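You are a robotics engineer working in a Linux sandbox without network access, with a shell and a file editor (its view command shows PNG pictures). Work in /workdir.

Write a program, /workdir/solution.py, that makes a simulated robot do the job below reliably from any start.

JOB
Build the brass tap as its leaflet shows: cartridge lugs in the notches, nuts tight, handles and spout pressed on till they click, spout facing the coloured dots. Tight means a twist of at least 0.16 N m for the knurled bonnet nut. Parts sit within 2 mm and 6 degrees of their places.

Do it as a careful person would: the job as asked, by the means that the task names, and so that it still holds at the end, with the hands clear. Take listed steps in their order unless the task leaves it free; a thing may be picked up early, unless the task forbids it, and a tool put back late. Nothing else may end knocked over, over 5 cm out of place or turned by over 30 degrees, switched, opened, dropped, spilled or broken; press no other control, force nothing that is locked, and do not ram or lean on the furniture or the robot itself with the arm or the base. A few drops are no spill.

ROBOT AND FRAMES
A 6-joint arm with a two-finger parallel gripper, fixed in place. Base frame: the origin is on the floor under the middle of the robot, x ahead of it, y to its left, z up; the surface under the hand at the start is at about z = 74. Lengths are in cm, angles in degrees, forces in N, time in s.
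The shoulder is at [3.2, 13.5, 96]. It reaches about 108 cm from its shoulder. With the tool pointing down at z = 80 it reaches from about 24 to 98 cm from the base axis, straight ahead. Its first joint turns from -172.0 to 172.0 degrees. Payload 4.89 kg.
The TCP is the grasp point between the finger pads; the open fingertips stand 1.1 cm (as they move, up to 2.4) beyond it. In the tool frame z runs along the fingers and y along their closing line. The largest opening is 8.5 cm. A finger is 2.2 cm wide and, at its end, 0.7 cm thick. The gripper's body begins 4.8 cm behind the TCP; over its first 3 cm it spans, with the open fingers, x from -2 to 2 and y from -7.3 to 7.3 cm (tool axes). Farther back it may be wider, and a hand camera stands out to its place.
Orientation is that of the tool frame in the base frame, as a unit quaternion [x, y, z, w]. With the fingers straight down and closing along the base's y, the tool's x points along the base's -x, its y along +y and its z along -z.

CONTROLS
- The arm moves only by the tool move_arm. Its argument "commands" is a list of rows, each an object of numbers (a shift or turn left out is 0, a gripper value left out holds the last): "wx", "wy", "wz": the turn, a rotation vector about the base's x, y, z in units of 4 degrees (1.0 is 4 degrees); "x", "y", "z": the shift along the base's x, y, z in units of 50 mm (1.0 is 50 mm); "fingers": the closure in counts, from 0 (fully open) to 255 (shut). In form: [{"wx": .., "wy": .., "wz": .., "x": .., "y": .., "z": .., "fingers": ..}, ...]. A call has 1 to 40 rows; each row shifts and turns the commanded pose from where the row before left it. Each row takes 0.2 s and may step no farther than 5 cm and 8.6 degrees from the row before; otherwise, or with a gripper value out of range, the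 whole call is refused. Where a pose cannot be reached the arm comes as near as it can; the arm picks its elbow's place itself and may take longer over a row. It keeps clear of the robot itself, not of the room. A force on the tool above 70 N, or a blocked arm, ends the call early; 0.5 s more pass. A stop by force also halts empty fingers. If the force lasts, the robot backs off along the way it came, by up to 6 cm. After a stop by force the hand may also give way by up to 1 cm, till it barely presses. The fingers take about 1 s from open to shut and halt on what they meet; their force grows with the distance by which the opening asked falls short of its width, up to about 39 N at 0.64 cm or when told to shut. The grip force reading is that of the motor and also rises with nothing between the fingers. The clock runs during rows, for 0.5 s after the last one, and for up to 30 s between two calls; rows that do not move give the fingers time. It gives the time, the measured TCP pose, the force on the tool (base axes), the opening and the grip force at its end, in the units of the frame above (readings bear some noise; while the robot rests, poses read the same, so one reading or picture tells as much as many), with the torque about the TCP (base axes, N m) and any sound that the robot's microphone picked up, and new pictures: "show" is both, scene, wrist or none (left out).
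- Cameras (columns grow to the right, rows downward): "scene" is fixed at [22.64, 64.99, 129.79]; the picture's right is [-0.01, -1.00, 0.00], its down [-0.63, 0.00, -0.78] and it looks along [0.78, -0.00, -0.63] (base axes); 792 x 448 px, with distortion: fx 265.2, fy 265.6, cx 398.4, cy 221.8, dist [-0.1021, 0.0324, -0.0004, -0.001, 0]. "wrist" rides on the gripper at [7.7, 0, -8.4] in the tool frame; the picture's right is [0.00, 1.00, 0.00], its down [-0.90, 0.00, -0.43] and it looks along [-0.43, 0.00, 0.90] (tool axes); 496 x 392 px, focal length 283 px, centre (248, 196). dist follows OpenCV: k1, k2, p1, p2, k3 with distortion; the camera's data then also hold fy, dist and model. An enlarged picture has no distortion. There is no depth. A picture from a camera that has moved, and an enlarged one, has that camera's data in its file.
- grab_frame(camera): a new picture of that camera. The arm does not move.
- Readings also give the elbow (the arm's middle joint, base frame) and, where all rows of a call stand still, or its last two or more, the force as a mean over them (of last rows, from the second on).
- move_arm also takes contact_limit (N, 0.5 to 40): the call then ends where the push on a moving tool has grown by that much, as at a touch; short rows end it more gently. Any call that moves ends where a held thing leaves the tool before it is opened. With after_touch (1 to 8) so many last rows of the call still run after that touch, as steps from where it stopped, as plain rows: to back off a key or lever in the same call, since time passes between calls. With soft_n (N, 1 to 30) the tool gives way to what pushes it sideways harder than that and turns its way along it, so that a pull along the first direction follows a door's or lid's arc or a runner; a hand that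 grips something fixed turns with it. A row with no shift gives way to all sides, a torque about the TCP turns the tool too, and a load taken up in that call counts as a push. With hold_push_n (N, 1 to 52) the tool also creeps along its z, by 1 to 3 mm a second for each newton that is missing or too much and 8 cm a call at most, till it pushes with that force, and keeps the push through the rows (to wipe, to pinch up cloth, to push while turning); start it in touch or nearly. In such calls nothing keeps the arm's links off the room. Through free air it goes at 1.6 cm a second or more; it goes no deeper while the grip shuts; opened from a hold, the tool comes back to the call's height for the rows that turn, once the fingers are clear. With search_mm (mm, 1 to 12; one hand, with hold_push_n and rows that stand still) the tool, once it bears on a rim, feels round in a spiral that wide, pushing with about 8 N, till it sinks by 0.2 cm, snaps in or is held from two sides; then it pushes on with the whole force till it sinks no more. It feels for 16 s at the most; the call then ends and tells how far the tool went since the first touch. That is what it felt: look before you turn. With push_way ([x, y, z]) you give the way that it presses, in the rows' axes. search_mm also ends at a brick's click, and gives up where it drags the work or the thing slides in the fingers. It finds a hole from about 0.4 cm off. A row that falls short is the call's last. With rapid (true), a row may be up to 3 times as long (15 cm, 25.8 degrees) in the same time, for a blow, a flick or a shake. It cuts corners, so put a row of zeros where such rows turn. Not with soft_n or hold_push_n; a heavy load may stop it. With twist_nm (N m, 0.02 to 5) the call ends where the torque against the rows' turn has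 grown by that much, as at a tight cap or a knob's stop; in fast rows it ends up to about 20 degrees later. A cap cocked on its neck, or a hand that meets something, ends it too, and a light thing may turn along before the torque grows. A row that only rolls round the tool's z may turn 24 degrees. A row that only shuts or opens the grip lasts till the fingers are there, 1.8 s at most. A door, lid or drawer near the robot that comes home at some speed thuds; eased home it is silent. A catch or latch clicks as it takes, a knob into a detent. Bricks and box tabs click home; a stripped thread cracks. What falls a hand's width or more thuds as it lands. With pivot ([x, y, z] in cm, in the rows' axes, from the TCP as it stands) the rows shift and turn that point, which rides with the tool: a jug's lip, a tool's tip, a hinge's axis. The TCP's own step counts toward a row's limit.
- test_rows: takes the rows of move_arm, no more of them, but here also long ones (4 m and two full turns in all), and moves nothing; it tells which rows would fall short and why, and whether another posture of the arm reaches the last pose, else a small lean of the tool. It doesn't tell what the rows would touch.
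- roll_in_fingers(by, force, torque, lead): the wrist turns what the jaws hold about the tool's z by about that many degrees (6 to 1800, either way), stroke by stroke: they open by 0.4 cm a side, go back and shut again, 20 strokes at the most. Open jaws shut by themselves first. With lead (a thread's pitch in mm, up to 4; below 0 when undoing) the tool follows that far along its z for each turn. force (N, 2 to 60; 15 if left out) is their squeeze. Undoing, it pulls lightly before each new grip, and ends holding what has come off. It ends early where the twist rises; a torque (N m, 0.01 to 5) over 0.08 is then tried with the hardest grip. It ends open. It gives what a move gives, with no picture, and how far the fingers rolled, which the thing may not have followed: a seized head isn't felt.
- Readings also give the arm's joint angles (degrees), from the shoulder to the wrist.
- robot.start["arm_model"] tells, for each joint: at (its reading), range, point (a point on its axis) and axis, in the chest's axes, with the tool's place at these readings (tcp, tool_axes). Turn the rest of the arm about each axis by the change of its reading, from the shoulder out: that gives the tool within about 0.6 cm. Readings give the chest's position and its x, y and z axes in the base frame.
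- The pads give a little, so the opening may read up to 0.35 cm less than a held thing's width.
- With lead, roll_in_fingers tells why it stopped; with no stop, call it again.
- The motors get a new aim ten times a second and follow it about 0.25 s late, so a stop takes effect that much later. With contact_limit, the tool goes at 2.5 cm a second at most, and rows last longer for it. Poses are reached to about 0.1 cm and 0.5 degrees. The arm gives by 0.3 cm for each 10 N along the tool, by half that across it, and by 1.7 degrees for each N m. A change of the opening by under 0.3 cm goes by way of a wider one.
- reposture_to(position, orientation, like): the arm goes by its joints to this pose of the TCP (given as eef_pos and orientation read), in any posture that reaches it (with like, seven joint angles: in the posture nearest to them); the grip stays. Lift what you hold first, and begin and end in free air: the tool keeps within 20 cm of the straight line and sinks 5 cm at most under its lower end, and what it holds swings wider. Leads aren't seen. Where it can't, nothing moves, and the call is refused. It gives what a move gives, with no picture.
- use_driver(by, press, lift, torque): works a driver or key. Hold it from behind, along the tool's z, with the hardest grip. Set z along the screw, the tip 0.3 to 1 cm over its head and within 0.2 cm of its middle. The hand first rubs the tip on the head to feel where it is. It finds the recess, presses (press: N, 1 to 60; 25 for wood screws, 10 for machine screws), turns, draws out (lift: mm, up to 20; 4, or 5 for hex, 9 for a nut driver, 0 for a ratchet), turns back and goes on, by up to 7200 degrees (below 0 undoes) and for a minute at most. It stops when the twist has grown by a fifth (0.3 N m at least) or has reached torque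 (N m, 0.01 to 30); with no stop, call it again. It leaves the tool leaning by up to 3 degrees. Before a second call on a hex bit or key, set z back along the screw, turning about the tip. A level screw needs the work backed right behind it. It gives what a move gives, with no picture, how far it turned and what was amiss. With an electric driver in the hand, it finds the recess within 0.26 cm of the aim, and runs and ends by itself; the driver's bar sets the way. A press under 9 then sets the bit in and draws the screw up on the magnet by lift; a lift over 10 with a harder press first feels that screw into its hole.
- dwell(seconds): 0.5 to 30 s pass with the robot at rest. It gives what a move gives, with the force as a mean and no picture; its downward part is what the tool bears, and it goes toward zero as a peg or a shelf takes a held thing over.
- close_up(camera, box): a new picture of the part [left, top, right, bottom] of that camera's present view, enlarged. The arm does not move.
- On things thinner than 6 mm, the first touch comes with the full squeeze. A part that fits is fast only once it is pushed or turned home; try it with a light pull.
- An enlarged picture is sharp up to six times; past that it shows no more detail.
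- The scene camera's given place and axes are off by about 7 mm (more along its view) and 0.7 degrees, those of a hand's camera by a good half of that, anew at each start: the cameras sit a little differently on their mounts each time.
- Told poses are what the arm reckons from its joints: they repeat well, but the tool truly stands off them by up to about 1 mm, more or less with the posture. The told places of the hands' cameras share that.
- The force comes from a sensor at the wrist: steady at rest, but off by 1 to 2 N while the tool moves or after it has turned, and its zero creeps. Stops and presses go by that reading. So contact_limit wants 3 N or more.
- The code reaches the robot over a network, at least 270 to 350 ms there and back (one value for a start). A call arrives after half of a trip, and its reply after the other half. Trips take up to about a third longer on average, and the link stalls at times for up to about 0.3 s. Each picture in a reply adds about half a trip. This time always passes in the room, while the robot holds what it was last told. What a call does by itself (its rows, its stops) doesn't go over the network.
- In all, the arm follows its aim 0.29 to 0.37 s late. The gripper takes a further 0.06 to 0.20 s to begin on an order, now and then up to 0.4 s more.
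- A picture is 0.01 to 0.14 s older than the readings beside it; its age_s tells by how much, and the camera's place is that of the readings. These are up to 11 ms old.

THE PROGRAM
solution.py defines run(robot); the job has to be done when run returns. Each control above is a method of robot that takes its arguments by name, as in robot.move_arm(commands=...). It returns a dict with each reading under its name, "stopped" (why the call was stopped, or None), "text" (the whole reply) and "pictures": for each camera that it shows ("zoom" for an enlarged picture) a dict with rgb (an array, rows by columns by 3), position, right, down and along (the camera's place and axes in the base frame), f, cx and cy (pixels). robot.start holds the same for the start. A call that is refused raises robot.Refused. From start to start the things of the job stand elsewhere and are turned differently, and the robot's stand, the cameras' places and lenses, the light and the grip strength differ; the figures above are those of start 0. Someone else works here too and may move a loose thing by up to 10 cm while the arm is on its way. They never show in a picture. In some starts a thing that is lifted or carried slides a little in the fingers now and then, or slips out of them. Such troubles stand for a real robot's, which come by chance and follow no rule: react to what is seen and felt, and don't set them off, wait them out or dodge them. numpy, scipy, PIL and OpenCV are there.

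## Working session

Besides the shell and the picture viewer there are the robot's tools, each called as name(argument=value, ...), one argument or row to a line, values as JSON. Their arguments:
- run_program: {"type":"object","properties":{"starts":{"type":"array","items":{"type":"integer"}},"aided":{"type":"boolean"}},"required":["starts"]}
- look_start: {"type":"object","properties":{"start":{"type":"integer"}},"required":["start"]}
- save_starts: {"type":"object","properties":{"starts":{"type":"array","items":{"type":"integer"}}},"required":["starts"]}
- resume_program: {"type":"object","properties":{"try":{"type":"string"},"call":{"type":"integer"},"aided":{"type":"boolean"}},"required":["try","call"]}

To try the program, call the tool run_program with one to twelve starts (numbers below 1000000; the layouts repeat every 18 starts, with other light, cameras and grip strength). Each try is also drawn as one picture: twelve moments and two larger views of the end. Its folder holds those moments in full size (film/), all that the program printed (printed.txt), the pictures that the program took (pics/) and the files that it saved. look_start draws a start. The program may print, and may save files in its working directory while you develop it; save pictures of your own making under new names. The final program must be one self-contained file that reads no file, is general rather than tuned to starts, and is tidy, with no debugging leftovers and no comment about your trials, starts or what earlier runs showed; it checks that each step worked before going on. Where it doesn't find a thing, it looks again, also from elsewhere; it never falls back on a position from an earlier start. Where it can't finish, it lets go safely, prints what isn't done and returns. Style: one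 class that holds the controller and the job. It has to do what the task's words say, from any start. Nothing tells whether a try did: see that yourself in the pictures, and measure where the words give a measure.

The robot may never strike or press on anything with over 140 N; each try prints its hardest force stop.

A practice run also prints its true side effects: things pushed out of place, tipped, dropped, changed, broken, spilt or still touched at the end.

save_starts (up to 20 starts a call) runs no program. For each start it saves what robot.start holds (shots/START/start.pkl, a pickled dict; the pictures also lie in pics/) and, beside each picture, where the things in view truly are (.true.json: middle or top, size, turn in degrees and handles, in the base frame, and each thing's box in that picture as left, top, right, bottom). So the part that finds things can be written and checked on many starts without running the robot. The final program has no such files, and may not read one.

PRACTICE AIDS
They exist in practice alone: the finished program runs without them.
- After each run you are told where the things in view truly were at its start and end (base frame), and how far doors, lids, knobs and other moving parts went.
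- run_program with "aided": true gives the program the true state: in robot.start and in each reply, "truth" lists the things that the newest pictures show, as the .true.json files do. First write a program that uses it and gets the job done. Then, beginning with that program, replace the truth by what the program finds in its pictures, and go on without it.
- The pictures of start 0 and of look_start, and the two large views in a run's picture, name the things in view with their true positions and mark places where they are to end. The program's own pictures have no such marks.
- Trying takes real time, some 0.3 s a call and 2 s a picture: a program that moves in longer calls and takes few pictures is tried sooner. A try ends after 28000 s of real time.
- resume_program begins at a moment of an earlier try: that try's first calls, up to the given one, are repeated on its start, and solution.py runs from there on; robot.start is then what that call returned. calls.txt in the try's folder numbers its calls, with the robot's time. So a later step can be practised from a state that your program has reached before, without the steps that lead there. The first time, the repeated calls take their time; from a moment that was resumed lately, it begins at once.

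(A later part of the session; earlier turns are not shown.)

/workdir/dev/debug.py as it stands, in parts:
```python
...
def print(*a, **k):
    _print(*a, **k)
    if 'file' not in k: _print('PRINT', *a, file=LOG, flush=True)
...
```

View /workdir/tmp/m.jpg

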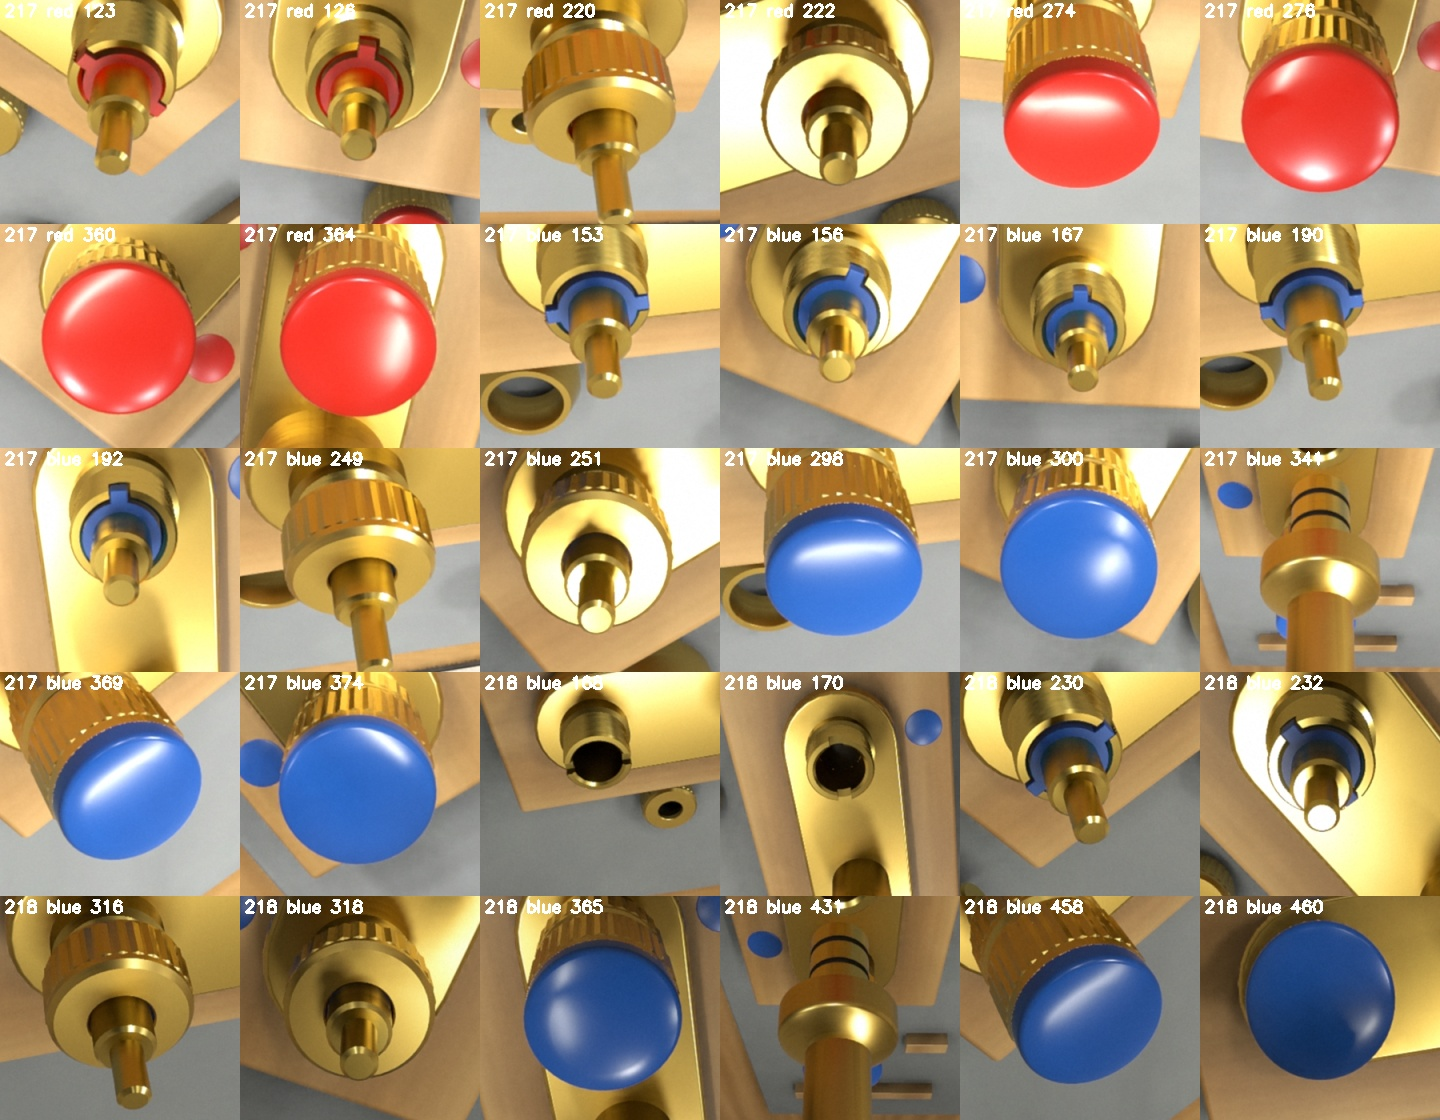

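```bash
cd /workdir && cmp solution.py solution_e22.py && echo unchanged; grep -nE "open\(|pickle|np\.load|imread|imwrite|truth|\.save|start [0-9]|TODO|debug" solution.py; grep -nE "^(class|def|import|from) " solution.py; grep -c "print(" solution.py; grep -h "Setback" runs/036_*/printed.txt runs/037_*/printed.txt | sort | uniq -c; grep -l "left the fingers" runs/036_*/printed.txt runs/037_*/printed.txt
```

```text
unchanged
8:import re
9:from itertools import product
10:from types import SimpleNamespace as Record
12:import cv2
13:import numpy as np
14:from scipy.optimize import least_squares
15:from scipy.spatial.transform import Rotation
20:def unit(v):
24:def angle(a, b):
28:def ramp(values, low, high):
32:def pose(position=(0, 0, 0), axes=np.eye(3)):
38:def turn(vector):
42:def turn_of(matrix):
46:def turn_about(point, vector):
50:def swing(a, b):
58:def inverse(frame):
62:def apply(frame, points):
66:def apply_each(frames, points):
70:def ring(angles):
75:def grid(*ranges):
79:def box(low, high):
85:def rod(start, end, radius):
91:def placed(frame, solids):
95:def distance_to(solids, points):
190:def lathe(outline, frame=np.eye(4), spacing=0.3):
221:def make_shape(kind):
256:class TapBuilder:
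1633:def run(robot):
3
      1 Setback: the cartridge doesn't sit in its place.
      2 Setback: the cartridge left the fingers.
      1 Setback: the collar is no longer where it was seen.
      2 Setback: the collar left the fingers.
      1 Setback: the fingers did not close on the collar as planned.
      1 Setback: the fingers did not close on the handle as planned.
      1 Setback: the fingers did not close on the nut as planned.
      3 Setback: the handle left the fingers.
      1 Setback: the nut left the fingers.
      1 Setback: the spout has shifted in the fingers.
runs/036_start206/printed.txt
runs/036_start207/printed.txt
runs/037_start214/printed.txt
runs/037_start216/printed.txt
runs/037_start218/printed.txt
```

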